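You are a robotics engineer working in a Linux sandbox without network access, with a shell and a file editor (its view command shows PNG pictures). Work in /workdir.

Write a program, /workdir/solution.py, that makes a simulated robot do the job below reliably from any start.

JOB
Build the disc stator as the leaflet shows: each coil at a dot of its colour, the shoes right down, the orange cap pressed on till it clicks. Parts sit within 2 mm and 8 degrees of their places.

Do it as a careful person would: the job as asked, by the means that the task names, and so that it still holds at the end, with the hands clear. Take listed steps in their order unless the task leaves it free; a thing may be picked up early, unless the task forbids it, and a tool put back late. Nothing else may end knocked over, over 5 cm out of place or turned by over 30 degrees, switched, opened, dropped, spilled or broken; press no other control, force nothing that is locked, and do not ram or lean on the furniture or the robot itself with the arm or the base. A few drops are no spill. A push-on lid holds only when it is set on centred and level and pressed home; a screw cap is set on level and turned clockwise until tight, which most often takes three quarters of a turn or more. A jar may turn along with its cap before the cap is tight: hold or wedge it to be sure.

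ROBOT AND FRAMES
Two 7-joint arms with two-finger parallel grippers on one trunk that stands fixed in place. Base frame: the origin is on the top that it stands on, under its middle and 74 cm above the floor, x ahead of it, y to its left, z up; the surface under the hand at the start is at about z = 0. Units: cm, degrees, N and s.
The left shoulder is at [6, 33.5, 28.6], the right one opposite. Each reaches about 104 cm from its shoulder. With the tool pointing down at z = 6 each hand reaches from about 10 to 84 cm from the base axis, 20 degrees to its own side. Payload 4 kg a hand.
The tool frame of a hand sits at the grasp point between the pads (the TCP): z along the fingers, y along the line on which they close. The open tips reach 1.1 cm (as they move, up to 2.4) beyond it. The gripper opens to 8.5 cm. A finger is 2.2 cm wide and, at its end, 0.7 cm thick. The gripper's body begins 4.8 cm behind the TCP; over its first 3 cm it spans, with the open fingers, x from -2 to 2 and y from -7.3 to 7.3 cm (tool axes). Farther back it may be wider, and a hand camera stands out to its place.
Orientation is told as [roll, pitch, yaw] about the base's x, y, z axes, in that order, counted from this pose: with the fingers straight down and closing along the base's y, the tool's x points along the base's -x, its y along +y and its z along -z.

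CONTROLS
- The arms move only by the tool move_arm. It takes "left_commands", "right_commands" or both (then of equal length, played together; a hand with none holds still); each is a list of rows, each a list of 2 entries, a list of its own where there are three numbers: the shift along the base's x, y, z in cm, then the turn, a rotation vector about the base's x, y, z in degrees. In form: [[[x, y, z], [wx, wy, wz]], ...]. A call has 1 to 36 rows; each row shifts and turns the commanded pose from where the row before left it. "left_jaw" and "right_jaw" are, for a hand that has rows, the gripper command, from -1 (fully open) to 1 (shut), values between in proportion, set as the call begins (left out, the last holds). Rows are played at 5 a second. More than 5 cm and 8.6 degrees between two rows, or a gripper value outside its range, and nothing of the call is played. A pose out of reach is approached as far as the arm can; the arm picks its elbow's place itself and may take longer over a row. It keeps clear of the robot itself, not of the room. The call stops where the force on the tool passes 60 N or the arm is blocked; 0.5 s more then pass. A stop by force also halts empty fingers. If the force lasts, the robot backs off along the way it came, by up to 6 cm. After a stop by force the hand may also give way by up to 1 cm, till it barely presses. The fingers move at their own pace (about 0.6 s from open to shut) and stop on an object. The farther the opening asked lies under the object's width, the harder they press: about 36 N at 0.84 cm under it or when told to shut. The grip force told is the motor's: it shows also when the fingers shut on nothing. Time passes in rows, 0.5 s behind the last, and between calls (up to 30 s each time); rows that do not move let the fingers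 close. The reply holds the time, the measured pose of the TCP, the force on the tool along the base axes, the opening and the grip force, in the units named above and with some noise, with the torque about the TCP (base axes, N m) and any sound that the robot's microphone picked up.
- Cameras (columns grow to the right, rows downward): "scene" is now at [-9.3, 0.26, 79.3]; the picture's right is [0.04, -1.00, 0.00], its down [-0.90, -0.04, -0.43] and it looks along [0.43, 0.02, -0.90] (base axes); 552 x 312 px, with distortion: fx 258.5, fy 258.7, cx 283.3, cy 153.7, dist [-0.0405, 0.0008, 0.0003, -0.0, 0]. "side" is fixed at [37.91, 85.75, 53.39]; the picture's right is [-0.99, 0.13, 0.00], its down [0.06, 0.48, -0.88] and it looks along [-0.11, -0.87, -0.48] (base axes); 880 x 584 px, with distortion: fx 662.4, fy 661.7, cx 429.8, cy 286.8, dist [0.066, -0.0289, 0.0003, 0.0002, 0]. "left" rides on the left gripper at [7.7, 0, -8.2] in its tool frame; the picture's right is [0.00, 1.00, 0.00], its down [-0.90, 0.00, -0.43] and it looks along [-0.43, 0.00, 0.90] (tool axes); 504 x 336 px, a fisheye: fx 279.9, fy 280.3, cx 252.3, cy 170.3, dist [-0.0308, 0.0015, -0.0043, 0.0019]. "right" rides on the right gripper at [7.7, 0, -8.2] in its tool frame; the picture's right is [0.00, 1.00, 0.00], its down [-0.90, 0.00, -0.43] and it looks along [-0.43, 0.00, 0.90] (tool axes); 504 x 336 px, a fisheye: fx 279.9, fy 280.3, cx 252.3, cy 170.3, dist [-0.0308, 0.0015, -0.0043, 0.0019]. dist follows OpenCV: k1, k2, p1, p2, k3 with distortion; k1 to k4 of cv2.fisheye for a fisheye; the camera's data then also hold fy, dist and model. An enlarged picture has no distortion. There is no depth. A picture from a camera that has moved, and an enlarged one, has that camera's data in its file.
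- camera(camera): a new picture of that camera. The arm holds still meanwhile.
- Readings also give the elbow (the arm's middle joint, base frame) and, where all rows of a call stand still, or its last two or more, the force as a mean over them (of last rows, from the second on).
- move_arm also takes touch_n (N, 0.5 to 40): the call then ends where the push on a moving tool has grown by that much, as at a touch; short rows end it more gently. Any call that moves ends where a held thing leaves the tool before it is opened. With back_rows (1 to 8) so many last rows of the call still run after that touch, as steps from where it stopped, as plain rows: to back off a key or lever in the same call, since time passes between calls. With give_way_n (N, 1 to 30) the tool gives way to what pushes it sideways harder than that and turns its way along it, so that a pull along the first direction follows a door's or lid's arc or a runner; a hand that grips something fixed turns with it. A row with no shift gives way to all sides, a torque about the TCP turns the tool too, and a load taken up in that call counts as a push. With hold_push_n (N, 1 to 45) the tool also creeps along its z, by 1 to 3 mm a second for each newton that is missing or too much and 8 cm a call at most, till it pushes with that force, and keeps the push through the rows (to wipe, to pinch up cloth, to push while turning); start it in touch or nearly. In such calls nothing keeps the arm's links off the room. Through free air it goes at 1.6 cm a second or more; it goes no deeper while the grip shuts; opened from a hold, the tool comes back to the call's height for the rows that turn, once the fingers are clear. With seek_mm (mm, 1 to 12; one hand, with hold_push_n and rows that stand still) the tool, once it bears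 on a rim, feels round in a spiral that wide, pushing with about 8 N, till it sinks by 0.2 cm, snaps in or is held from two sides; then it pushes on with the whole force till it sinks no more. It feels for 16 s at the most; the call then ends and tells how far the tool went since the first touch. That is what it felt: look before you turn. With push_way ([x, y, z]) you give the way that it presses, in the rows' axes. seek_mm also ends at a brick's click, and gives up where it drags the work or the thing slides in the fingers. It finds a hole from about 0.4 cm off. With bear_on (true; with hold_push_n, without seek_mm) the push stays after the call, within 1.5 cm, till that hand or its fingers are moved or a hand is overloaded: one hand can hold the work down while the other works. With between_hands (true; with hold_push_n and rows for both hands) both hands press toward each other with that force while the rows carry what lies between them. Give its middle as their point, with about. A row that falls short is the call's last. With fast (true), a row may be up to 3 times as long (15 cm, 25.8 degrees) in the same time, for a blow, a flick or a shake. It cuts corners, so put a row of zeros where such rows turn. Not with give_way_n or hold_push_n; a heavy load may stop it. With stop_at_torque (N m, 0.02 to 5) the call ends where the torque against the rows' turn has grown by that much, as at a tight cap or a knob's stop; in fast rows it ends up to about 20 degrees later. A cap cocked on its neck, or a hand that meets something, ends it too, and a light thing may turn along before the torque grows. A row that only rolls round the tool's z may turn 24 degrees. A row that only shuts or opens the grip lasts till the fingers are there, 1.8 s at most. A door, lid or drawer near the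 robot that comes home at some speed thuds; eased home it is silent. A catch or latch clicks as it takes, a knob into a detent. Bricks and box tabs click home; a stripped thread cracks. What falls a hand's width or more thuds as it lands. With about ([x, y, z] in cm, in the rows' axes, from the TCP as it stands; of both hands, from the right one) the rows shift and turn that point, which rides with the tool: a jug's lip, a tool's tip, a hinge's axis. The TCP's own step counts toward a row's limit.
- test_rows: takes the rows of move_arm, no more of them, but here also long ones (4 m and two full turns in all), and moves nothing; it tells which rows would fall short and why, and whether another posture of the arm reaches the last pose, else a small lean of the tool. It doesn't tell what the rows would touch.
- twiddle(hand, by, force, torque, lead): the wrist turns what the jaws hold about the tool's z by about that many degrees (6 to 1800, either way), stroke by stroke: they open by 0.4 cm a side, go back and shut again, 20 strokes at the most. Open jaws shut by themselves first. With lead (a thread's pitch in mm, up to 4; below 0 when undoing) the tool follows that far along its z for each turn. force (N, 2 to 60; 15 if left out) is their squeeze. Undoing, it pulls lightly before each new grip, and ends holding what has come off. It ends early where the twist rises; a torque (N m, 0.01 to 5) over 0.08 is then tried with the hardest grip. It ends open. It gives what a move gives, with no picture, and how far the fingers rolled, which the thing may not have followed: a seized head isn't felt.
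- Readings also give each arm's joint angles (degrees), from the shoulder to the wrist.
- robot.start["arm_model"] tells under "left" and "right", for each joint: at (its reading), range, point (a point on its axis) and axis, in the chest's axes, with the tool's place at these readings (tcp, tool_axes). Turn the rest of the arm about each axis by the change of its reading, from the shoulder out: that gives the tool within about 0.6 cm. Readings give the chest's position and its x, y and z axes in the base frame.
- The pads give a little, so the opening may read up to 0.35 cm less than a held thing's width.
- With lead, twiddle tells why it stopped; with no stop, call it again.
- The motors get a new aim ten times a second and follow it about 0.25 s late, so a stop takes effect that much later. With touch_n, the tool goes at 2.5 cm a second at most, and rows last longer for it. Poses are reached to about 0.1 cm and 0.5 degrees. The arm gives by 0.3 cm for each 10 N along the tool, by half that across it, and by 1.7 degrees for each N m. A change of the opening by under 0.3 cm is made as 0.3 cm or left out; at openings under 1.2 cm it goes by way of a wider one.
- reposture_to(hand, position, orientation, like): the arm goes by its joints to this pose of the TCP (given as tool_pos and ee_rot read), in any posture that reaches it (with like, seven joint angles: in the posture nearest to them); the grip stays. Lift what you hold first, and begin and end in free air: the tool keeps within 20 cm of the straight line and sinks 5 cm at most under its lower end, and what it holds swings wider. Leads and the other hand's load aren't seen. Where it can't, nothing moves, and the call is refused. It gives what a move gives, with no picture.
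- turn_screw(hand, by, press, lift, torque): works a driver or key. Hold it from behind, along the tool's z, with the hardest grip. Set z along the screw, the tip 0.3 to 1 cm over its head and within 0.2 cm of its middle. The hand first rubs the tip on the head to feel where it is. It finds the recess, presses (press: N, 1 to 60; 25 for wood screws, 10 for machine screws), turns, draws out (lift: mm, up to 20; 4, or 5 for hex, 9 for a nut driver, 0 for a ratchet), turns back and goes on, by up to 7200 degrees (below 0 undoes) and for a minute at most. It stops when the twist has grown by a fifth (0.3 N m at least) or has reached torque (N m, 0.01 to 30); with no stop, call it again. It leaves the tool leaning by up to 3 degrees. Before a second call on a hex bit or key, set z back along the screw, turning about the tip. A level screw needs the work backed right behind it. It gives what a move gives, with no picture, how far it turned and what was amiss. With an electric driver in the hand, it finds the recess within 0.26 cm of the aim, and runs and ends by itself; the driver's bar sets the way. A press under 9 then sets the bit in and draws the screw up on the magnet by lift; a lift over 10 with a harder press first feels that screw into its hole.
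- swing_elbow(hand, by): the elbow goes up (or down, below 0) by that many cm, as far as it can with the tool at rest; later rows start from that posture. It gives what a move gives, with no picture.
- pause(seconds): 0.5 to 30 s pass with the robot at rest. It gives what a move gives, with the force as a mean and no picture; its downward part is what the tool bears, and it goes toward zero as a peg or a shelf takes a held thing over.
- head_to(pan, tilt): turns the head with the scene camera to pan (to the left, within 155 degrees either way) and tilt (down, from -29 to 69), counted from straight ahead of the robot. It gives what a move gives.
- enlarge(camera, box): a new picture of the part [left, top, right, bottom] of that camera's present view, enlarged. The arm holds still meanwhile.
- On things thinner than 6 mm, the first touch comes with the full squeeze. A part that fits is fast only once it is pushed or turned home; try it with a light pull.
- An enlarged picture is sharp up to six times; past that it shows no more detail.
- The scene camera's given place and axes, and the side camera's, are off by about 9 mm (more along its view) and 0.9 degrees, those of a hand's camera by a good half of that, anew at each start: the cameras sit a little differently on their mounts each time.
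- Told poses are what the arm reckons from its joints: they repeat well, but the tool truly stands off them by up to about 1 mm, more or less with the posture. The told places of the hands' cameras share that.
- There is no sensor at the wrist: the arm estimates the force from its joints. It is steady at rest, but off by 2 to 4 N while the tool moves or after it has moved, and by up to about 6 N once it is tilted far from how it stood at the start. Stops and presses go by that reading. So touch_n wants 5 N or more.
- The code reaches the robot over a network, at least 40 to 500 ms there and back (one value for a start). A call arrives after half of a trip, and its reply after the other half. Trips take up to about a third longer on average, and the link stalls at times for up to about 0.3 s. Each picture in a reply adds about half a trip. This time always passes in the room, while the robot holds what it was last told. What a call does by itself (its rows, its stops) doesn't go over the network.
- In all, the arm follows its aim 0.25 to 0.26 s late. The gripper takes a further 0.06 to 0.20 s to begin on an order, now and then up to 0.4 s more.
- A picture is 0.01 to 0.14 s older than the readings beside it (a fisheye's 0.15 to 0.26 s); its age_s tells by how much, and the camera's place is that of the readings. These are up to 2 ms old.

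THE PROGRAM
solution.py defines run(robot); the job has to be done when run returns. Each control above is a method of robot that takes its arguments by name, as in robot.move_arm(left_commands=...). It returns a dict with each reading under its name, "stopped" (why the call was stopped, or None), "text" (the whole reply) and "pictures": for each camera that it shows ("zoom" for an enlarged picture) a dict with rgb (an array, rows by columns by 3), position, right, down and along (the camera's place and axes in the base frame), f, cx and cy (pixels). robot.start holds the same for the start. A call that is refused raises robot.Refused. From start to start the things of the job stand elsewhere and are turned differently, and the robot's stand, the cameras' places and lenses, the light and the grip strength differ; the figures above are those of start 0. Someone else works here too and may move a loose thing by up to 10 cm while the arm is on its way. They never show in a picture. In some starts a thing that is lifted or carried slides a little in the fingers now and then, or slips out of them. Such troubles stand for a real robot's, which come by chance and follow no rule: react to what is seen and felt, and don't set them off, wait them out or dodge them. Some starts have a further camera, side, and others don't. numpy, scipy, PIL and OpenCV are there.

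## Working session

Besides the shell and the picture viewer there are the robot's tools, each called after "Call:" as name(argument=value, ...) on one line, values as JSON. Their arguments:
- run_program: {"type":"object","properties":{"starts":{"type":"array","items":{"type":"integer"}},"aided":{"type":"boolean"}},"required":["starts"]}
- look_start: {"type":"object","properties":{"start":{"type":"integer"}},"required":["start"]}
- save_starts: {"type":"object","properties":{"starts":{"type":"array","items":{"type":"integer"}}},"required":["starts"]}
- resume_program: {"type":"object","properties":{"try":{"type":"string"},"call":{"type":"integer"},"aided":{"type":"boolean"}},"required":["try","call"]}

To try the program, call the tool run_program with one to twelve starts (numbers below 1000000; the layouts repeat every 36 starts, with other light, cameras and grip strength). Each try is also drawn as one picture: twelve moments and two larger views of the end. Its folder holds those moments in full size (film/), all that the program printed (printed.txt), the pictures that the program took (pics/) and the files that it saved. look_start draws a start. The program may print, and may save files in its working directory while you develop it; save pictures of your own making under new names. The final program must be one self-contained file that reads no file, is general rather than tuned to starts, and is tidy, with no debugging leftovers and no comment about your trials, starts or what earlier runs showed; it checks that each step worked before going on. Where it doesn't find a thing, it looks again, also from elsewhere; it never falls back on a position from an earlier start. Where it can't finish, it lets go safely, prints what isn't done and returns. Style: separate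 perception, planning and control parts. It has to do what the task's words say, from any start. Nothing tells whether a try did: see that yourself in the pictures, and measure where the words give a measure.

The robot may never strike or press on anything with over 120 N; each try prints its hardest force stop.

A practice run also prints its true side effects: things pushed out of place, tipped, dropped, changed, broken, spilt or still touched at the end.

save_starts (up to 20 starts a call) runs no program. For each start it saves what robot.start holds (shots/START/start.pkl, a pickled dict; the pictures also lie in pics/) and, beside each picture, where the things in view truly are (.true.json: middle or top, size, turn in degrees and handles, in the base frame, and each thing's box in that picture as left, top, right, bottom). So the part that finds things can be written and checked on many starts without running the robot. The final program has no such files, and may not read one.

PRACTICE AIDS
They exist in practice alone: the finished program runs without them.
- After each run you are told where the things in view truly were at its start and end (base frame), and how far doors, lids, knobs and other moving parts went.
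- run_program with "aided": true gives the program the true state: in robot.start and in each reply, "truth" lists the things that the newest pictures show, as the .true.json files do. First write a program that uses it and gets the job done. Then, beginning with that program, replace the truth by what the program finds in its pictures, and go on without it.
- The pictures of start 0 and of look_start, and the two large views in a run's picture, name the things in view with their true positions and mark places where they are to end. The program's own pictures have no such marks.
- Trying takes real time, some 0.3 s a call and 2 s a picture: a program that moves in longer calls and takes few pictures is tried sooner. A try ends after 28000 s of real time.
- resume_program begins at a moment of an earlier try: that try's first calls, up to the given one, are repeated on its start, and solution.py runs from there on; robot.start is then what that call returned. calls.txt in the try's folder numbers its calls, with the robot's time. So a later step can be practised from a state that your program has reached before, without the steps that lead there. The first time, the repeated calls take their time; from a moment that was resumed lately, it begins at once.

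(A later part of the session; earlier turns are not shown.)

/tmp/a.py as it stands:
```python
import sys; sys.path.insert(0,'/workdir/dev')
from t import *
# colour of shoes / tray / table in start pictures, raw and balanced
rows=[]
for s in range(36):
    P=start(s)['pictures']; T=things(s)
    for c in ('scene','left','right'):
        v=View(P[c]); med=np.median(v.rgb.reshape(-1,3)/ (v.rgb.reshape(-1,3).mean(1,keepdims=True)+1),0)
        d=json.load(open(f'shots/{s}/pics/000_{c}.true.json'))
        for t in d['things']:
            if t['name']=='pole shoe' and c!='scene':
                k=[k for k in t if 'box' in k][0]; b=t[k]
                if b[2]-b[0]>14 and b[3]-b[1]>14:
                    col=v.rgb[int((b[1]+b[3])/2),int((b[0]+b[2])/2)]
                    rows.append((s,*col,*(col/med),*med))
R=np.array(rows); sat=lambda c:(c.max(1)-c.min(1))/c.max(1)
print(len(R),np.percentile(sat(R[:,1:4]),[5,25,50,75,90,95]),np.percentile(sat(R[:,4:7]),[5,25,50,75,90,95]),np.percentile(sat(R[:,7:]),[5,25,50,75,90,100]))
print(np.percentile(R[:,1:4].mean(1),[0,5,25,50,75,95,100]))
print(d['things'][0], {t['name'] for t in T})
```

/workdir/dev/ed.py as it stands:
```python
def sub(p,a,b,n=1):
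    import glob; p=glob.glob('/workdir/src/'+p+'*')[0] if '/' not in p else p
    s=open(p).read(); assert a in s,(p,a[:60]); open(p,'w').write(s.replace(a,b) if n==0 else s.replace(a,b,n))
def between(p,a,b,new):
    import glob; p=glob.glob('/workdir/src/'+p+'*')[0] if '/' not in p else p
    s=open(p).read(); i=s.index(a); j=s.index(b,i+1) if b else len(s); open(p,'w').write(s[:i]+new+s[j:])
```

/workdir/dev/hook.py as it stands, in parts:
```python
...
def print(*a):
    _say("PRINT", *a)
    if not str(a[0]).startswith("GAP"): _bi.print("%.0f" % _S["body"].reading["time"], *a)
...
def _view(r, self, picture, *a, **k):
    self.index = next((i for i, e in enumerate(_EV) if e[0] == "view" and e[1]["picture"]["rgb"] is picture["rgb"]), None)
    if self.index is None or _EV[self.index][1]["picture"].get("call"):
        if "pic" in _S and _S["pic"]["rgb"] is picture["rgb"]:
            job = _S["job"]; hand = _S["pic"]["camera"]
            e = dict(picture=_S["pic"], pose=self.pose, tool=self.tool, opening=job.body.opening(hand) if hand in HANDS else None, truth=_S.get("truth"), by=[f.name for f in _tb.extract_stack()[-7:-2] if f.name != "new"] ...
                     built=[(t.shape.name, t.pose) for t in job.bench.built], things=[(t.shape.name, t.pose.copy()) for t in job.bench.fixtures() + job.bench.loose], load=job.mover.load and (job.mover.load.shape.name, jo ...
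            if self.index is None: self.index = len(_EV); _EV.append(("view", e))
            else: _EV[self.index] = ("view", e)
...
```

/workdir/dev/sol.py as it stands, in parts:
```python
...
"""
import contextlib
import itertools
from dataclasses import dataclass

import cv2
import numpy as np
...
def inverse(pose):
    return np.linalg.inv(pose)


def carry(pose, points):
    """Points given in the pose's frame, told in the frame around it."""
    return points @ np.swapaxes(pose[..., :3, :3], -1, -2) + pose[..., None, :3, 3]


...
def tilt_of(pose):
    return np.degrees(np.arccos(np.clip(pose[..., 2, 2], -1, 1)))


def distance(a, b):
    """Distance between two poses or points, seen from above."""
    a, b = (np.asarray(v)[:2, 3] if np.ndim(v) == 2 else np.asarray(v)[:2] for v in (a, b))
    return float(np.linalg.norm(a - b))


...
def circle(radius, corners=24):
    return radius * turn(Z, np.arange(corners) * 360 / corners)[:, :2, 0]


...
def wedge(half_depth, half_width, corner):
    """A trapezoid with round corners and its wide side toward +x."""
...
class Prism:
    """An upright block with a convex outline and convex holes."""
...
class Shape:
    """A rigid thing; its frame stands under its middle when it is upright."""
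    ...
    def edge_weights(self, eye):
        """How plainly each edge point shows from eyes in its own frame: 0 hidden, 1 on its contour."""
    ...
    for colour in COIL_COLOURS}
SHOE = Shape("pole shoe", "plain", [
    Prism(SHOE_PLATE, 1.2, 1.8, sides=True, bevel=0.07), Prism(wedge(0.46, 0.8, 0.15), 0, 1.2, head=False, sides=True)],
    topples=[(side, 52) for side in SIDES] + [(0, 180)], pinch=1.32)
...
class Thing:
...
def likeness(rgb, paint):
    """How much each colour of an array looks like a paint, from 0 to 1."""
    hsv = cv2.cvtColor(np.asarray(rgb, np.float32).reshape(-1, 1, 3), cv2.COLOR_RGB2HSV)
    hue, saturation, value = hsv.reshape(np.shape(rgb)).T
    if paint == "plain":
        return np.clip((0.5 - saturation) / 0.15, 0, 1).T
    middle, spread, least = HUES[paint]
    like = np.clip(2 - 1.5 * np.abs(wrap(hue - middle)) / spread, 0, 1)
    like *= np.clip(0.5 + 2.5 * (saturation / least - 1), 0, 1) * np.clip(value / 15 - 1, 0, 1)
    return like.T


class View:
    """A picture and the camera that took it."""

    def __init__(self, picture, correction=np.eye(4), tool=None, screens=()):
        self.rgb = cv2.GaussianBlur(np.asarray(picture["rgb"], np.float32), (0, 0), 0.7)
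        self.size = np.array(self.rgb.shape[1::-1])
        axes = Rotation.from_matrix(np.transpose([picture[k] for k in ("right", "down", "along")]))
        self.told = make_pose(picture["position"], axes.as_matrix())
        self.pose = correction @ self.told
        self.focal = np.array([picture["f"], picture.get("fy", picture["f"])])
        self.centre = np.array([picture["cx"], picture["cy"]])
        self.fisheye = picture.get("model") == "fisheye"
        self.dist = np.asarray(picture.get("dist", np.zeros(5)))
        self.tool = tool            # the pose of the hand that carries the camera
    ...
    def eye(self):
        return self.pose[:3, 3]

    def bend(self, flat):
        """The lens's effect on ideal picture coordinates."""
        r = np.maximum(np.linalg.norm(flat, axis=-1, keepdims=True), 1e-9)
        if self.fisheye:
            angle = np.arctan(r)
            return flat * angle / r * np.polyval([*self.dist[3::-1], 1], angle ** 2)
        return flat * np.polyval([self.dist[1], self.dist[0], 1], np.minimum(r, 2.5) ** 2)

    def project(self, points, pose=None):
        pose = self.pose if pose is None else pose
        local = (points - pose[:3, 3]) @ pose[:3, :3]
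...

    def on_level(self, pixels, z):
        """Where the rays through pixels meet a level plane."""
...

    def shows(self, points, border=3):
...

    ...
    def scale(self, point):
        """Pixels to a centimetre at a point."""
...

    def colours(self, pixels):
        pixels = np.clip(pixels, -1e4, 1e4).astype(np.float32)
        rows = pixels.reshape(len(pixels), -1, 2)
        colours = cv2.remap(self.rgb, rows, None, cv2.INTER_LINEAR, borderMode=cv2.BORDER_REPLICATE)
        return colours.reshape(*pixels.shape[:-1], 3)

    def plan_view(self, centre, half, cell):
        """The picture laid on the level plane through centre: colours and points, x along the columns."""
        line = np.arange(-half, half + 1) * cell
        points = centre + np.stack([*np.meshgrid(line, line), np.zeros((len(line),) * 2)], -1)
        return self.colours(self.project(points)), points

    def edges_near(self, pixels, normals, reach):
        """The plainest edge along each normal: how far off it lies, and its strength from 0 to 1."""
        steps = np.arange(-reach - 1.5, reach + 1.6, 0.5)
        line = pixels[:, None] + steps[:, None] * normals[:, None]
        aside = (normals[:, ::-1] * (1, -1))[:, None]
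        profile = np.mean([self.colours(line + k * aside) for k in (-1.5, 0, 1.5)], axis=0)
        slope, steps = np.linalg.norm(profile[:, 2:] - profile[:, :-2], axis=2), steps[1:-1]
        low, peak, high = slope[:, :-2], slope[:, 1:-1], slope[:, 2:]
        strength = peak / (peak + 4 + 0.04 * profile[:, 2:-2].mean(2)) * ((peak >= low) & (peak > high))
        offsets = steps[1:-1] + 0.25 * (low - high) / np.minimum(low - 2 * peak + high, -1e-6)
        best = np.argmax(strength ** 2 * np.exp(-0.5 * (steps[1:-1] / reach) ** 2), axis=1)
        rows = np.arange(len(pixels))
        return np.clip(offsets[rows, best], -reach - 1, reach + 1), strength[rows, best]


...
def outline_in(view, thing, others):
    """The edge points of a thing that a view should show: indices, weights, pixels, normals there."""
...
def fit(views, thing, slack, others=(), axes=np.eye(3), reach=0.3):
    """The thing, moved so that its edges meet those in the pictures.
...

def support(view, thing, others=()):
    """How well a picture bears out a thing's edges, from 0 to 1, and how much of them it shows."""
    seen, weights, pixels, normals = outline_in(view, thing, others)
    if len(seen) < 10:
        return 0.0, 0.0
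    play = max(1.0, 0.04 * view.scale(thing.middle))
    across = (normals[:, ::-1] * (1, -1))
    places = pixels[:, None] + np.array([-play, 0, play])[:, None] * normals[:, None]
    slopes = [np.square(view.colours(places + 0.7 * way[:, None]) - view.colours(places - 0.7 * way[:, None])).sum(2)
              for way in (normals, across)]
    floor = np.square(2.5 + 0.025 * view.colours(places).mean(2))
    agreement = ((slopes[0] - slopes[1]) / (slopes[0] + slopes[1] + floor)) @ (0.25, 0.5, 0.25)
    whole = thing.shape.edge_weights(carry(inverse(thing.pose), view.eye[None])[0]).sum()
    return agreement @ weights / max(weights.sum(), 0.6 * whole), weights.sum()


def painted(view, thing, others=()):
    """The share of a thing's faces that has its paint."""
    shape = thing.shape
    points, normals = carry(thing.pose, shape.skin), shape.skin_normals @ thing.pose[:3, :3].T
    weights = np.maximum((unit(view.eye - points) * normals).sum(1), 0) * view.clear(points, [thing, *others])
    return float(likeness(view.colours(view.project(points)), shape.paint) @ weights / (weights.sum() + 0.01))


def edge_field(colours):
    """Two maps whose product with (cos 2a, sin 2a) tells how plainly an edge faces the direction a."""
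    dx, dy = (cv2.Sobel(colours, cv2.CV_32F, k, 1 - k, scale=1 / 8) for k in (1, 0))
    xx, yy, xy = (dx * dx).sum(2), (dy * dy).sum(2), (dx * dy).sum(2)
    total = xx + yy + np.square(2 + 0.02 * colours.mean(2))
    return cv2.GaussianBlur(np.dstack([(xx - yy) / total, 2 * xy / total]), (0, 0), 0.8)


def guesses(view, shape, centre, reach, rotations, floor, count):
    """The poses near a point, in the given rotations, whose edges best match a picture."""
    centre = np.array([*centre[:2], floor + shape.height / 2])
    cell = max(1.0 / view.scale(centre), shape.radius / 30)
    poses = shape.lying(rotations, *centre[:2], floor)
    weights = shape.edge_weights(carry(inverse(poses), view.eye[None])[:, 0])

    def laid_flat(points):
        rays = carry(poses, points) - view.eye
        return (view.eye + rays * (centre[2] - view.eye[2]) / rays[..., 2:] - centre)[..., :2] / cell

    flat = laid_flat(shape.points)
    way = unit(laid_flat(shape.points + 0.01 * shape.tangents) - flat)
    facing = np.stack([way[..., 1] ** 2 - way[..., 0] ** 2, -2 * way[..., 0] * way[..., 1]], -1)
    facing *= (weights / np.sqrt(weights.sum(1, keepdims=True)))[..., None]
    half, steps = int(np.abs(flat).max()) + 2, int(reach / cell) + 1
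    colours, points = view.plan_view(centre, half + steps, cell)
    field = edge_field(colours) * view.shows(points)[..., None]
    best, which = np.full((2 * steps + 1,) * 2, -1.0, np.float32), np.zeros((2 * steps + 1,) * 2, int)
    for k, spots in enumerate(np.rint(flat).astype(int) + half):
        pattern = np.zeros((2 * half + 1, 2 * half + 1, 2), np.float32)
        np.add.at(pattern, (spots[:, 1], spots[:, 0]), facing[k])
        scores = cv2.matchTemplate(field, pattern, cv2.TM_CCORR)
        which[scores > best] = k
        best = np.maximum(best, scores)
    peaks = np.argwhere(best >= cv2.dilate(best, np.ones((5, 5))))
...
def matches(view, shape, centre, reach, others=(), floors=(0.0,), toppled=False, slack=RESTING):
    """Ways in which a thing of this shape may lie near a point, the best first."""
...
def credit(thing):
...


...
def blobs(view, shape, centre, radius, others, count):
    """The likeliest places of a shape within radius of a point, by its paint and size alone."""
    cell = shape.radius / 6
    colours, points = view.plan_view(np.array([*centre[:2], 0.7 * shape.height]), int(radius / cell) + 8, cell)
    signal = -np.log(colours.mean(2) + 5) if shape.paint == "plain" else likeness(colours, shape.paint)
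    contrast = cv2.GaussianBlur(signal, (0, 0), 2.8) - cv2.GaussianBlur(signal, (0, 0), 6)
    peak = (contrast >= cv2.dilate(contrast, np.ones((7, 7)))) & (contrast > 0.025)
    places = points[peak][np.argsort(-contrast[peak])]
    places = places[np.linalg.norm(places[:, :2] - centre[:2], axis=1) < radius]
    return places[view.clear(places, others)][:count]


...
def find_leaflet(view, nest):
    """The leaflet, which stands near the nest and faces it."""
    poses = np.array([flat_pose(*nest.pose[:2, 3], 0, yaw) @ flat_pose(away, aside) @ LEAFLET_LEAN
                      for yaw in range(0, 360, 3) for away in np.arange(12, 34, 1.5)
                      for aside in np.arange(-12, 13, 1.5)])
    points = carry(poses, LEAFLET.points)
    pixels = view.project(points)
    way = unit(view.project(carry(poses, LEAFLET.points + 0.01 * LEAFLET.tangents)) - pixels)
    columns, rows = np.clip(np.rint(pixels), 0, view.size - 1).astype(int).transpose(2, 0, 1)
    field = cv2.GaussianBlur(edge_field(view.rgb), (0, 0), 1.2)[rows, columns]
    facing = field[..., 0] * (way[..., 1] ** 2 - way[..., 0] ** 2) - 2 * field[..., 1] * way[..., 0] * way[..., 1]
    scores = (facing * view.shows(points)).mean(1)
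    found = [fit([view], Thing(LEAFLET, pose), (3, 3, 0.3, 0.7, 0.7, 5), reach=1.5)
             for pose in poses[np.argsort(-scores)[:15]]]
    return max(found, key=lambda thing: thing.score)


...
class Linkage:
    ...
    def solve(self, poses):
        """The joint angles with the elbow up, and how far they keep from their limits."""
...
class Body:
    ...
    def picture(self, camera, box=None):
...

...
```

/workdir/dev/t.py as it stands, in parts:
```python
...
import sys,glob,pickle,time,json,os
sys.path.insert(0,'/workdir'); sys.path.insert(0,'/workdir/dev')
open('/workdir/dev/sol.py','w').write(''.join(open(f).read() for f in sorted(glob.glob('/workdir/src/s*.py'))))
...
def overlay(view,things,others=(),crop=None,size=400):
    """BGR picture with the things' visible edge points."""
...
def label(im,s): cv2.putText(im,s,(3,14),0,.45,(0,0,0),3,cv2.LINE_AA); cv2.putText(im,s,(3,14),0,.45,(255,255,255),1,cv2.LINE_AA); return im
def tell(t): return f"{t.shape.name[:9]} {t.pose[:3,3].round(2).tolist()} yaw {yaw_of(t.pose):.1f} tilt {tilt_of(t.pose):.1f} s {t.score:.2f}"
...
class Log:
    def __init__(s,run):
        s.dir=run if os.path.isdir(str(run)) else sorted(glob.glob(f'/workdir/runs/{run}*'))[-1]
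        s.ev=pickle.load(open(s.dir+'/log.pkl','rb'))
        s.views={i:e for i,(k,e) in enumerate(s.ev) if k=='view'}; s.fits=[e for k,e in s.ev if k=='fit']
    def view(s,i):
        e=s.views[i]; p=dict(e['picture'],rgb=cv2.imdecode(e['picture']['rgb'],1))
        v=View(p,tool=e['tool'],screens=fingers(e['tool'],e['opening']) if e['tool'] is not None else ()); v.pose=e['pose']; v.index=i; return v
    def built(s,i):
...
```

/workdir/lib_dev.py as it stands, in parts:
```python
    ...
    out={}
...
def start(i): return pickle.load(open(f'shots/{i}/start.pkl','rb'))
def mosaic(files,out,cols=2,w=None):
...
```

```bash
cd /workdir && sed -i 's|if b\[2\]-b\[0\]>14 and b\[3\]-b\[1\]>14:|if b[2]-b[0]>12 and b[3]-b[1]>12 and b[0]>0 and b[1]>0 and b[2]<504 and b[3]<336:|' /tmp/a.py && python /tmp/a.py
```

```text
Traceback (most recent call last):
  File "/tmp/a.py", line 12, in <module>
    k=[k for k in t if 'box' in k][0]; b=t[k]
      ~~~~~~~~~~~~~~~~~~~~~~~~~~~~^^^
IndexError: list index out of range
```

```bash
cd /workdir && sed -i "s|if t\['name'\]=='pole shoe' and c!='scene':|if t['name']=='pole shoe' and c!='scene' and any('box' in k for k in t):|" /tmp/a.py && python /tmp/a.py
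```

```text
122 [0.01 0.03 0.05 0.09 0.11 0.13] [0.01 0.02 0.02 0.03 0.03 0.04] [0.02 0.04 0.06 0.09 0.13 0.21]
[ 63.21  71.11  80.81  88.64 102.37 123.53 167.96]
{'name': 'insulating disc', 'centre': [35.0, 38.5, 0.7], 'size': [12.1, 11.9, 1.4], 'yaw': -73.0, 'tilt': 0, 'foot_top_z': [0.0, 1.4], 'box': [407, 58, 466, 132]} {'red coil', 'lock cap', 'pole shoe', 'yellow coil', 'leaflet', 'blue coil', 'insulating disc', 'connection ring'}
```

```bash
cd /workdir && cat > /tmp/e.py <<'E'
import sys; sys.path.insert(0,'/workdir/dev')
from ed import *
sub('s0','import contextlib\nimport itertools\nfrom dataclasses import dataclass\n','import contextlib\nimport itertools\nfrom dataclasses import dataclass\nfrom functools import cached_property\n')
sub('s2','''        return np.clip((0.5 - saturation) / 0.15, 0, 1).T
''','''        return np.clip((0.5 - saturation) / 0.15, 0, 1).T
    if paint == "grey":
        return (np.clip((0.19 - saturation) / 0.07, 0, 1) * np.clip((235 - value) / 30, 0, 1)).T
''')
sub('s2','''class View:
    """A picture and the camera that took it."""

    def __init__(self, picture, correction=np.eye(4), tool=None, screens=()):
        self.rgb = cv2.GaussianBlur(np.asarray(picture["rgb"], np.float32), (0, 0), 0.7)
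''','''def tint_of(picture):
    """A camera's colour cast, from a picture that mostly shows the grey table."""
    rgb = np.asarray(picture["rgb"], np.float32).reshape(-1, 3) + 1
    return np.median(rgb / rgb.mean(1, keepdims=True), axis=0)


def edge_field(colours):
    """Two maps whose product with (cos 2a, sin 2a) tells how plainly a sharp edge faces the direction a."""
    def slopes(blur):
        smooth = cv2.GaussianBlur(colours, (0, 0), blur)
        return np.array([cv2.Sobel(smooth, cv2.CV_32F, k, 1 - k, scale=1 / 8) for k in (1, 0)])

    fine = slopes(0.6)
    (xx, yy), xy = np.square(fine).sum(3), (fine[0] * fine[1]).sum(2)
    energy = xx + yy + 1e-6
    sharp = np.minimum(energy, np.square(fine - slopes(3.0)).sum((0, 3)))
    grain = np.clip(np.percentile(sharp[::3, ::3], 30), 0.1, 4)
    strength = sharp / (sharp + 12 * grain) / energy
    return np.dstack([(xx - yy) * strength, 2 * xy * strength]).astype(np.float32)


def doubled(ways):
    """The (cos 2a, sin 2a) of unit vectors."""
    return np.stack([ways[..., 0] ** 2 - ways[..., 1] ** 2, 2 * ways[..., 0] * ways[..., 1]], -1)


def sample(image, pixels):
    pixels = np.clip(pixels, -1e4, 1e4).astype(np.float32)
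    values = cv2.remap(image, pixels.reshape(len(pixels), -1, 2), None, cv2.INTER_LINEAR,
                       borderMode=cv2.BORDER_REPLICATE)
    return values.reshape(*pixels.shape[:-1], -1)


class View:
    """A picture and the camera that took it."""

    def __init__(self, picture, tint, correction=np.eye(4), tool=None, screens=()):
        self.rgb = cv2.GaussianBlur(np.asarray(picture["rgb"], np.float32) / tint, (0, 0), 0.7)
''')
sub('s2','''    def bend(self''','''    @cached_property
    def edges(self):
        return edge_field(self.rgb)

    def bend(self''')
between('s2','    def colours(self, pixels):','    def edges_near','''    def colours(self, pixels):
        return sample(self.rgb, pixels)

    def plan_view(self, centre, half, cell):
        """The picture laid on the level plane through centre: colours and points, x along the columns."""
        line = np.arange(-half, half + 1) * cell
        points = centre + np.stack([*np.meshgrid(line, line), np.zeros((len(line),) * 2)], -1)
        blur = 0.45 * np.sqrt(max((cell * self.scale(centre)) ** 2 - 1, 0.1))
        return sample(cv2.GaussianBlur(self.rgb, (0, 0), blur), self.project(points)), points

''')
between('s2','def support(','def painted','''def support(view, thing, others=()):
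    """How well a picture bears out a thing's edges, from 0 to 1, and how much of them it shows."""
    seen, weights, pixels, normals = outline_in(view, thing, others)
    if len(seen) < 10:
        return 0.0, 0.0
    play = max(0.7, 0.035 * view.scale(thing.middle))
    places = pixels[:, None] + np.array([-play, 0, play])[:, None] * normals[:, None]
    along = (normals[:, ::-1] * (1, -1))[:, None]
    field = np.mean([sample(view.edges, places + k * along) for k in (-1.5, 0, 1.5)], axis=0)
    agreement = (field * doubled(normals)[:, None]).sum(2).max(1)
    spread = normals.T * weights
    weakest = np.linalg.eigvals(np.linalg.solve(spread @ normals + 0.1 * np.eye(2), spread * agreement @ normals))
    whole = thing.shape.edge_weights(carry(inverse(thing.pose), view.eye[None])[0]).sum()
    return weakest.real.min() * min(1, weights.sum() / (0.6 * whole)), weights.sum()


''')
between('s2','def edge_field(colours):\n    """Two maps whose product with (cos 2a, sin 2a) tells how plainly an edge','def guesses','')
sub('s2','''    facing = np.stack([way[..., 1] ** 2 - way[..., 0] ** 2, -2 * way[..., 0] * way[..., 1]], -1)
    facing *= (weights / np.sqrt(weights.sum(1, keepdims=True)))[..., None]
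''','''    facing = -doubled(way) * (weights / np.sqrt(weights.sum(1, keepdims=True)))[..., None]
''')
sub('s2','field = edge_field(colours) * view.shows(points)[..., None]','field = cv2.GaussianBlur(edge_field(colours), (0, 0), 0.8) * view.shows(points)[..., None]')
sub('s2','peak / (peak + 4 + 0.04 * profile[:, 2:-2].mean(2))','peak / (peak + 5)')
sub('s3','''    field = cv2.GaussianBlur(edge_field(view.rgb), (0, 0), 1.2)[rows, columns]
    facing = field[..., 0] * (way[..., 1] ** 2 - way[..., 0] ** 2) - 2 * field[..., 1] * way[..., 0] * way[..., 1]
''','''    facing = -(cv2.GaussianBlur(view.edges, (0, 0), 1.4)[rows, columns] * doubled(way)).sum(-1)
''')
sub('s1','SHOE = Shape("pole shoe", "plain"','SHOE = Shape("pole shoe", "grey"')
sub('s3','if shape.paint == "plain" else','if shape.paint == "grey" else')
sub('/workdir/dev/t.py',"v=View(p,tool=","v=View(p,tint_of(start(s.start)['pictures'][p['camera']]) if 'tint' not in e else e['tint'],tool=")
sub('/workdir/dev/t.py',"        s.ev=pickle","        s.start=int(s.dir.split('start')[-1].split('_')[0])%36\n        s.ev=pickle")
sub('/workdir/dev/hook.py',"e = dict(picture=_S[\"pic\"],","e = dict(picture=_S[\"pic\"], tint=a[0],")
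E
python /tmp/e.py; cat > /tmp/a.py <<'E'
import sys; sys.path.insert(0,'/workdir/dev')
from t import *
L=Log('012'); ims=[]
for i,c in ((286,(40,18)),(288,(40,18)),(391,(40,18)),(419,(42.9,14.8)),(421,(42.9,14.8)),(261,(35.3,28.7)),(267,(35.3,28.7)),(220,0),(223,0)):
    v=L.view(i); tr=[t for t in L.views[i]['truth'] if t['name']=='pole shoe']
    p=v.on_level(v.size/2,1); t=min(tr,key=lambda t:distance(t['centre'],p)); t0=time.time()
    f=matches(v,SHOE,np.array(t['centre'])+(.5,.4,0),2.5,(),(0.4,) if not c else (0,),True)
    print(i,t['centre'],t['yaw'],t['tilt'],'|',tell(f[0]),[(round(float(x.score),2),round(float(credit(x)),1),int(tilt_of(x.pose))) for x in f[:5]],'%.1fs'%(time.time()-t0))
    ims.append(label(overlay(v,f[:1],crop=True,size=300),str(i)))
mosaic(ims,'/tmp/m.png',5)
E
python /tmp/a.py
```

```text
286 [40.0, 17.9, 0.9] -60.0 0 | pole shoe [39.97, 18.05, -0.06] yaw -60.2 tilt 0.1 s 0.67 [(0.67, 4.3, 0), (0.47, 3.2, 45), (0.35, 2.5, 55), (0.33, 2.3, 179), (0.3, 2.2, 52)] 0.9s
288 [40.0, 17.9, 0.9] -60.0 0 | pole shoe [40.1, 18.02, -0.03] yaw -60.2 tilt 0.9 s 0.39 [(0.39, 2.7, 0), (0.3, 2.3, 176), (0.3, 1.9, 50), (0.29, 1.9, 51), (0.21, 1.6, 177)] 0.8s
391 [40.0, 17.9, 0.9] -60.0 0 | pole shoe [39.83, 17.9, -0.06] yaw -58.3 tilt 0.8 s 0.41 [(0.41, 2.9, 0), (0.44, 2.9, 53), (0.38, 2.7, 0), (0.33, 2.6, 177), (0.32, 2.2, 54)] 0.8s
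419 [42.9, 14.8, 0.9] 137.0 180 | pole shoe [42.85, 14.94, 1.74] yaw 141.5 tilt 179.0 s 0.64 [(0.64, 4.7, 178), (0.46, 3.0, 0), (0.4, 2.6, 0), (0.36, 2.5, 53), (0.3, 2.2, 52)] 0.7s
421 [42.9, 14.8, 0.9] 137.0 180 | pole shoe [42.93, 14.85, 1.84] yaw 137.4 tilt 177.8 s 0.29 [(0.29, 2.1, 177), (0.23, 1.8, 0), (0.21, 1.6, 1), (0.19, 1.5, 1), (0.22, 1.4, 52)] 0.9s
261 [35.1, 28.7, 0.9] -11.0 52 | pole shoe [35.77, 28.67, 0.39] yaw -11.4 tilt 50.4 s 0.47 [(0.47, 3.2, 50), (0.27, 1.9, 52), (0.18, 1.3, 53), (0.17, 1.2, 52), (0.15, 1.0, 0)] 0.7s
267 [35.1, 28.7, 0.9] -11.0 52 | pole shoe [35.85, 28.7, 0.32] yaw -9.4 tilt 49.2 s 0.88 [(0.88, 5.5, 49), (0.46, 3.5, 1), (0.39, 2.5, 51), (0.34, 2.5, 177), (0.36, 2.2, 52)] 0.9s
220 [30.6, 35.0, 1.3] 0.0 0 | pole shoe [30.56, 35.12, 0.52] yaw 0.2 tilt 0.3 s 0.80 [(0.8, 5.2, 0), (0.54, 3.7, 45), (0.41, 2.8, 47), (0.39, 2.6, 48), (0.38, 2.6, 49)] 0.7s
223 [30.6, 35.0, 1.3] 0.0 0 | pole shoe [30.54, 35.13, 0.54] yaw 0.3 tilt 0.9 s 0.62 [(0.62, 4.4, 0), (0.57, 3.7, 49), (0.42, 2.8, 51), (0.3, 2.3, 177), (0.28, 2.2, 178)] 0.8s
```

View /tmp/m.png

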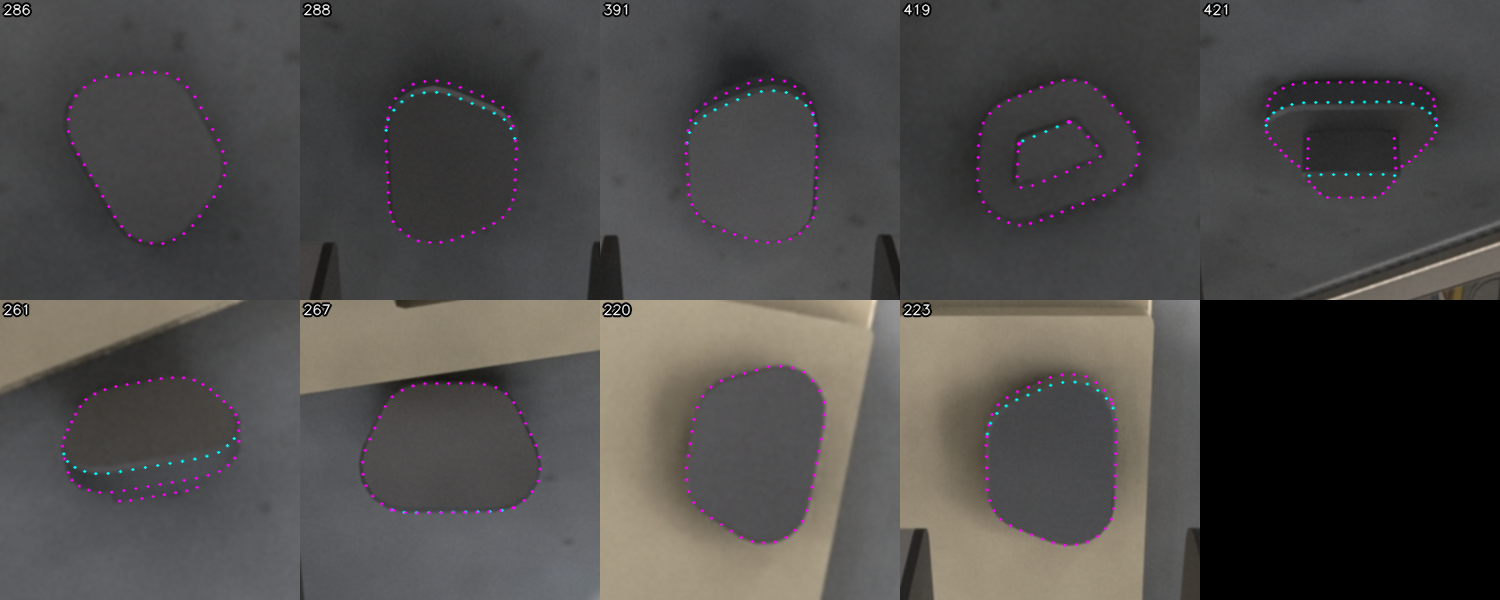

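```bash
cd /workdir && cat >> dev/t.py <<'E'
def detail(view,t,size=520,others=()):
    """contrast-stretched crop, edge map, with per-point agreement (green good, red bad)"""
    c=view.project(t.middle); h=int(view.scale(t.middle)*t.shape.radius*1.15)+4; x0,y0=int(c[0])-h,int(c[1])-h
    W=lambda a:cv2.resize(cv2.warpAffine(a,np.float32([[1,0,-x0],[0,1,-y0]]),(2*h,2*h)),(size,size),interpolation=cv2.INTER_CUBIC)
    im=W(view.rgb)[...,::-1]; lo,hi=np.percentile(im[size//5:-size//5,size//5:-size//5],[1,90]); im=np.clip((im-lo)/(hi-lo)*170+40,0,255).astype('u1').copy()
    e=cv2.cvtColor(np.clip(W(np.linalg.norm(view.edges,axis=2))*255,0,255).astype('u1'),cv2.COLOR_GRAY2BGR)
    seen,w,px,n=outline_in(view,t,others); a=(sample(view.edges,px)*doubled(n)).sum(1)
    for u,k in zip(px,a):
        u=(u-(x0,y0)+.5)*size/2/h-.5
        for o in (im,e): cv2.circle(o,(int(u[0]*16),int(u[1]*16)),24,(0,255,0) if k>.5 else (0,200,255) if k>.25 else (0,0,255),-1,cv2.LINE_AA,4)
    return [im,e]
E
sed -i 's|ims.append(label(overlay(v,f\[:1\],crop=True,size=300),str(i)))|ims+=detail(v,f[0],400) if i in (288,391,421,223,286,261) else []|; s|,5)$|,4)|' /tmp/a.py && python /tmp/a.py > /dev/null
```

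```text
(no output)
```

View /tmp/m.png

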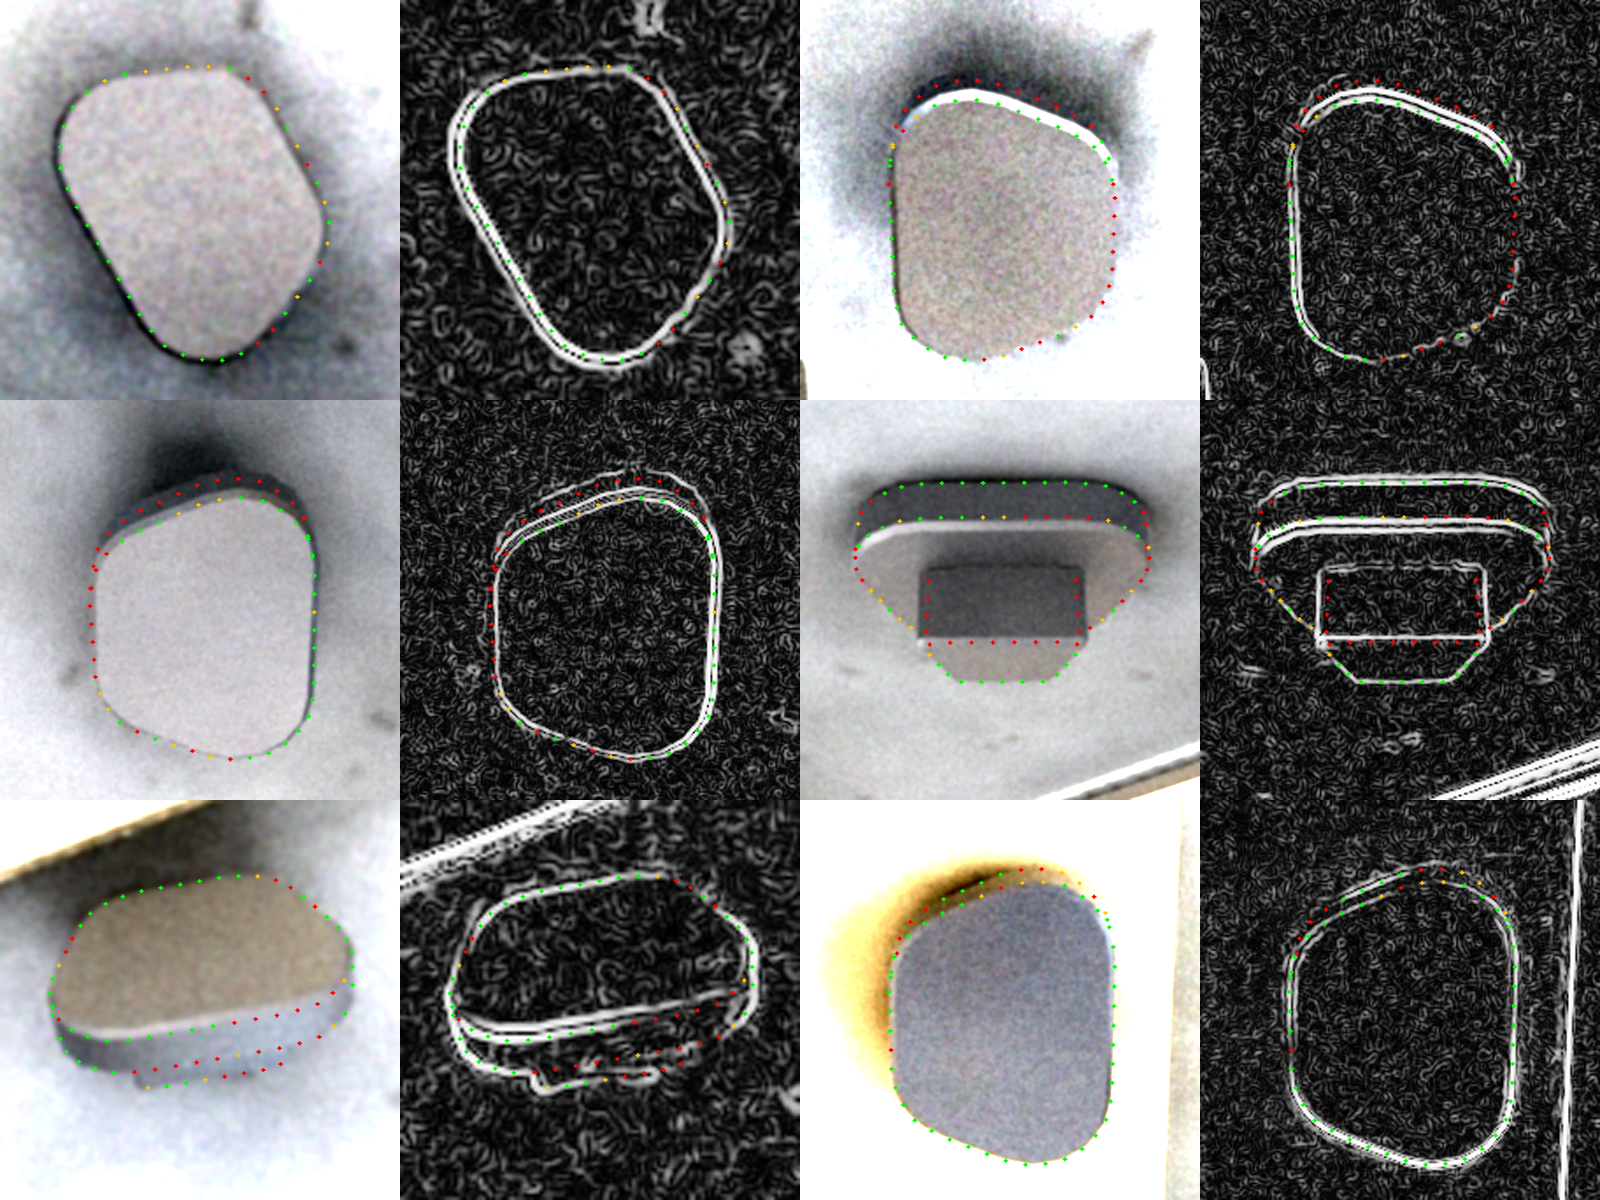

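```bash
cd /workdir && cat > /tmp/b.py <<'E'
import sys; sys.path.insert(0,'/workdir/dev')
from t import *
L=Log('012'); G=[]
for ids in ((286,288),(391,),(419,421),(261,267),(220,223)):
    V=[L.view(i) for i in ids]; v=V[0]; tr=[t for t in L.views[ids[0]]['truth'] if t['name']=='pole shoe']
    t=min(tr,key=lambda t:distance(t['centre'],v.on_level(v.size/2,1)))
    f=matches(v,SHOE,np.array(t['centre']),1,(),(0.4,) if ids[0]==220 else (0,),True)[0]
    G.append([V,f.pose,t])
def make(p):
    hd,hw,r,zb,zt,sd,sw,sx,ang=p
    return Shape("pole shoe","grey",[Prism(wedge(hd,hw,r),zb,zt,sides=True),Prism(wedge(sd,sw,0.02)+(sx,0),0,zb,sides=True)])
def ev(p,upd=False):
    S=make(p); sc=[]
    for g in G:
        f=fit(g[0],Thing(S,g[1]),(.3,.3,.3,2,2,3),reach=.12)
        for v in g[0]:
            seen,w,px,n=outline_in(v,f,()); play=.04*v.scale(f.middle)
            a=(sample(v.edges,px[:,None]+np.array([-1,-.5,0,.5,1])[:,None]*play*n[:,None])*doubled(n)[:,None]).sum(2)@(.15,.22,.26,.22,.15)
            sc.append(a@w/w.sum())
        if upd: g[1]=f.pose; print(tell(f),f.middle,g[2]['centre'],g[2]['yaw'])
    return np.mean(sc)
p=np.array([1.31,1.74,.92,1.1,1.765,.48,.81,0,0]); best=ev(p,True)
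for st in (.06,.03,.015):
  for rep in range(2):
    for k in range(8):
        if k==4: continue
        for d in (st,-st):
            q=p.copy(); q[k]+=d*(2 if k==2 else 1); e=ev(q)
            if e>best: p,best=q,e; break
  print(p.round(3).tolist(),best); best=ev(p,True)
ims=[]
for g in G:
    for v in g[0]:
        if v.index in (288,391,421,223,419,261): ims+=detail(v,Thing(make(p),g[1]),400)
mosaic(ims,'/tmp/m.png',4)
E
time python /tmp/b.py | tail -13
```

```text
pole shoe [30.5, 35.15, 0.61] yaw -0.1 tilt 2.5 s 0.60 [30.54 35.16  1.49] [30.6, 35.0, 1.3] 0.0
[1.31, 1.77, 0.92, 1.1, 1.765, 0.48, 0.81, -0.06, 0.0] 0.5005388419469643
pole shoe [40.08, 18.06, -0.05] yaw -60.6 tilt 2.0 s 0.39 [40.05 18.04  0.83] [40.0, 17.9, 0.9] -60.0
pole shoe [39.79, 17.86, -0.24] yaw -60.7 tilt 1.2 s 0.59 [39.81 17.87  0.64] [40.0, 17.9, 0.9] -60.0
pole shoe [42.85, 14.92, 1.84] yaw 138.6 tilt 178.3 s 0.54 [42.88 14.91  0.96] [42.9, 14.8, 0.9] 137.0
pole shoe [35.78, 28.67, 0.44] yaw -10.4 tilt 50.2 s 0.45 [35.11 28.79  1.  ] [35.1, 28.7, 0.9] -11.0
pole shoe [30.49, 35.15, 0.54] yaw 0.1 tilt 2.9 s 0.61 [30.54 35.15  1.42] [30.6, 35.0, 1.3] 0.0
[1.325, 1.755, 0.92, 1.1, 1.765, 0.48, 0.825, -0.06, 0.0] 0.5142477822440258
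pole shoe [40.1, 18.02, -0.04] yaw -62.3 tilt 2.4 s 0.41 [40.07 18.01  0.85] [40.0, 17.9, 0.9] -60.0
pole shoe [39.73, 17.82, -0.31] yaw -60.9 tilt 2.9 s 0.59 [39.77 17.84  0.57] [40.0, 17.9, 0.9] -60.0
pole shoe [42.85, 14.92, 1.85] yaw 138.6 tilt 178.5 s 0.51 [42.87 14.91  0.97] [42.9, 14.8, 0.9] 137.0
pole shoe [35.78, 28.66, 0.43] yaw -10.9 tilt 50.3 s 0.44 [35.11 28.79  0.99] [35.1, 28.7, 0.9] -11.0
pole shoe [30.47, 35.19, 0.59] yaw 0.2 tilt 3.1 s 0.60 [30.52 35.17  1.47] [30.6, 35.0, 1.3] 0.0
real	0m19.801s
user	0m19.460s
sys	0m0.278s
```

View /tmp/m.png

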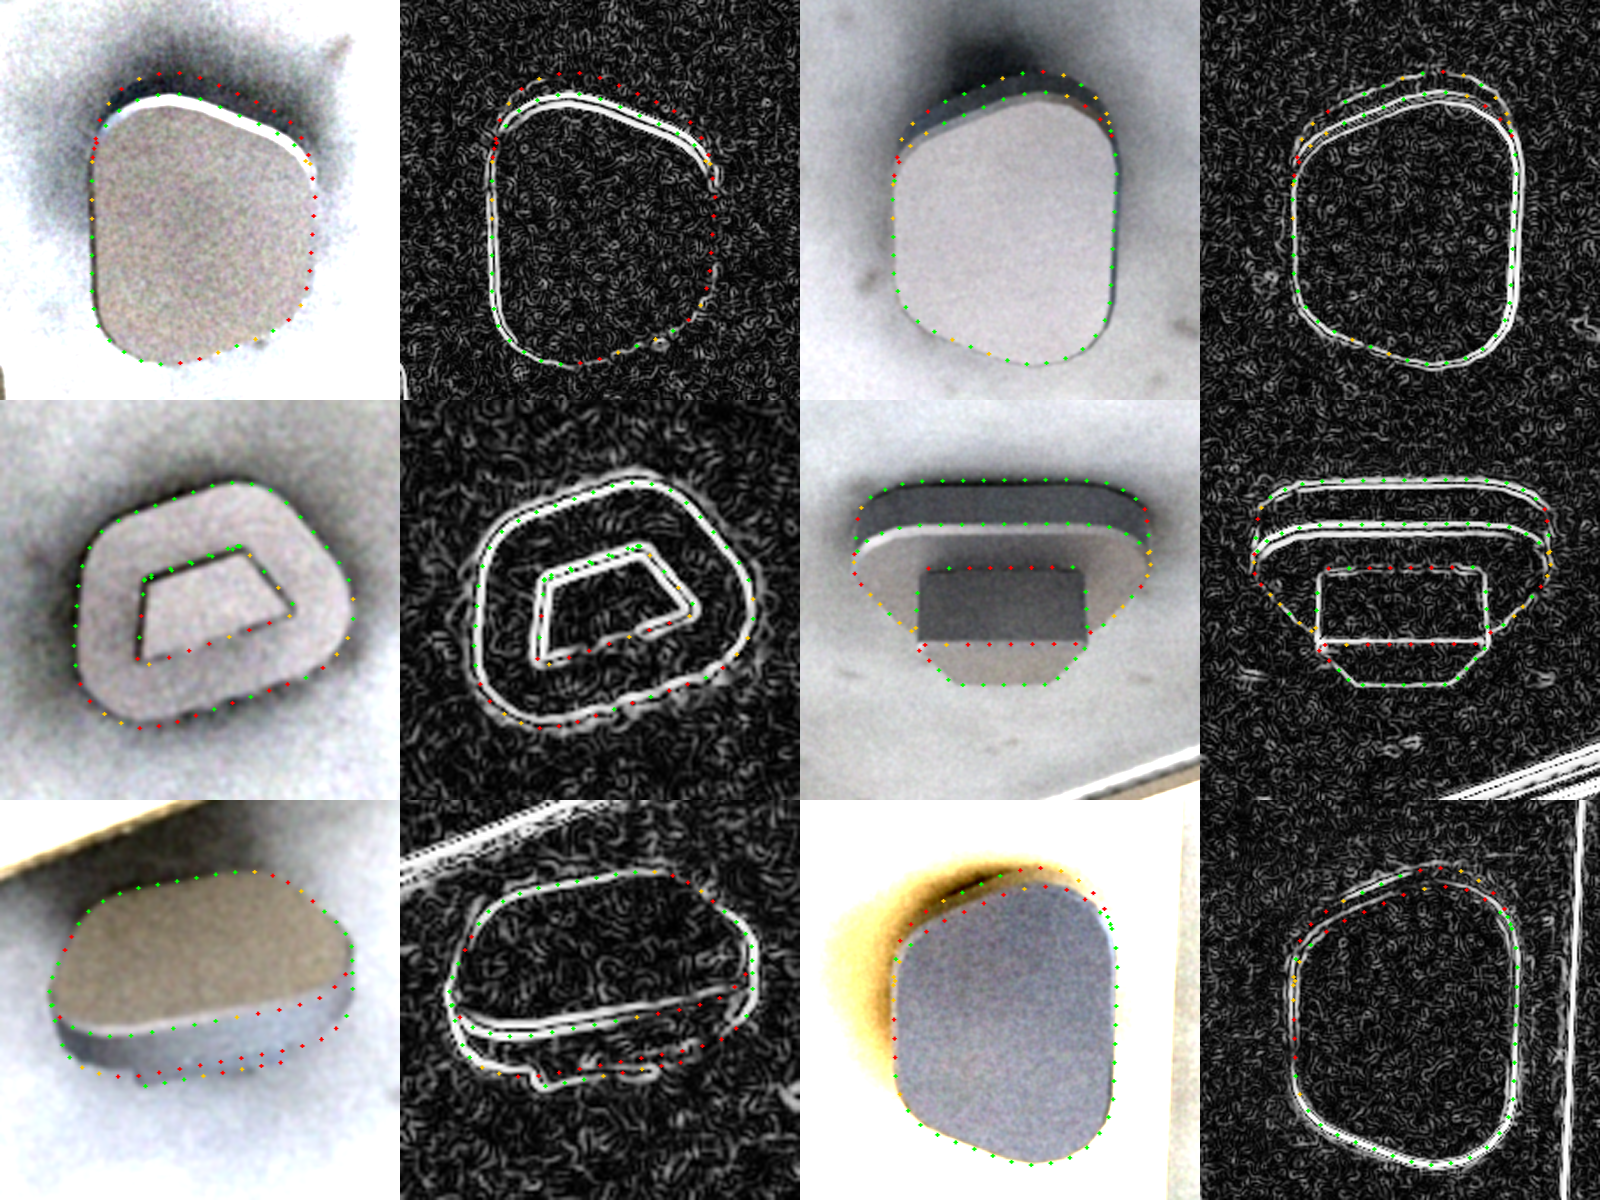

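```bash
cd /workdir && cat > /tmp/a.py <<'E'
import sys; sys.path.insert(0,'/workdir/dev')
from t import *
L=Log('012'); S={}
for i,e in L.views.items():
    if i>300:
        for t in e['truth'] or []:
            if distance(t['centre'],(29.2,2.0))<5: S[(t['name'],tuple(np.round(np.array(t['centre'][:2])/2)))]=t
for t in S.values(): print(t['name'],t['centre'],t['yaw'],t['size'],round(distance(t['centre'],(29.24,2.0)),2))
print(dict(e['things'])['yoke'][:3,3])
print([(i,e['by'][-3:-1]) for i,e in L.views.items() if e['load'] and e['load'][0]=='pole shoe'])
E
python /tmp/a.py
```

```text
insulating disc [29.2, 2.0, 2.1] -90.0 [12.1, 11.9, 1.4] 0.04
red coil [29.3, -2.2, 2.8] -90.0 [3.3, 4.1, 2.2] 4.2
yellow coil [32.9, -0.1, 2.8] -29.0 [3.3, 4.1, 2.2] 4.22
pole shoe [32.9, 4.2, 3.7] 31.0 [2.7, 3.6, 1.8] 4.27
blue coil [32.9, 4.1, 2.8] 29.0 [3.3, 4.1, 2.2] 4.22
pole shoe [29.2, 6.2, 3.7] 91.0 [2.7, 3.6, 1.8] 4.2
red coil [29.2, 6.2, 2.8] 90.0 [3.3, 4.1, 2.2] 4.2
yellow coil [25.6, 4.1, 2.8] 151.0 [3.3, 4.1, 2.2] 4.2
pole shoe [32.9, 0.0, 3.7] -29.0 [2.7, 3.6, 1.8] 4.17
blue coil [25.6, -0.1, 2.8] -150.0 [3.3, 4.1, 2.2] 4.2
pole shoe [29.2, -2.2, 3.7] -90.0 [2.7, 3.6, 1.8] 4.2
toothed stator yoke [29.2, 2.0, 3.0] -90.0 [14.0, 14.0, 4.7] 0.04
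[29.2   2.15  0.06]
[(129, ['measure_hover', 'measure_load']), (132, ['measure_hover', 'measure_load']), (160, ['measure_hover', 'measure_load']), (163, ['measure_hover', 'measure_load']), (182, ['measure_hover', 'measure_load']), (185, ['measure_hover', 'measure_load']), (211, ['measure_hover', 'measure_load']), (214, ['measure_hover', 'measure_load']), (284, ['set_down', 'measure_load'])]
```

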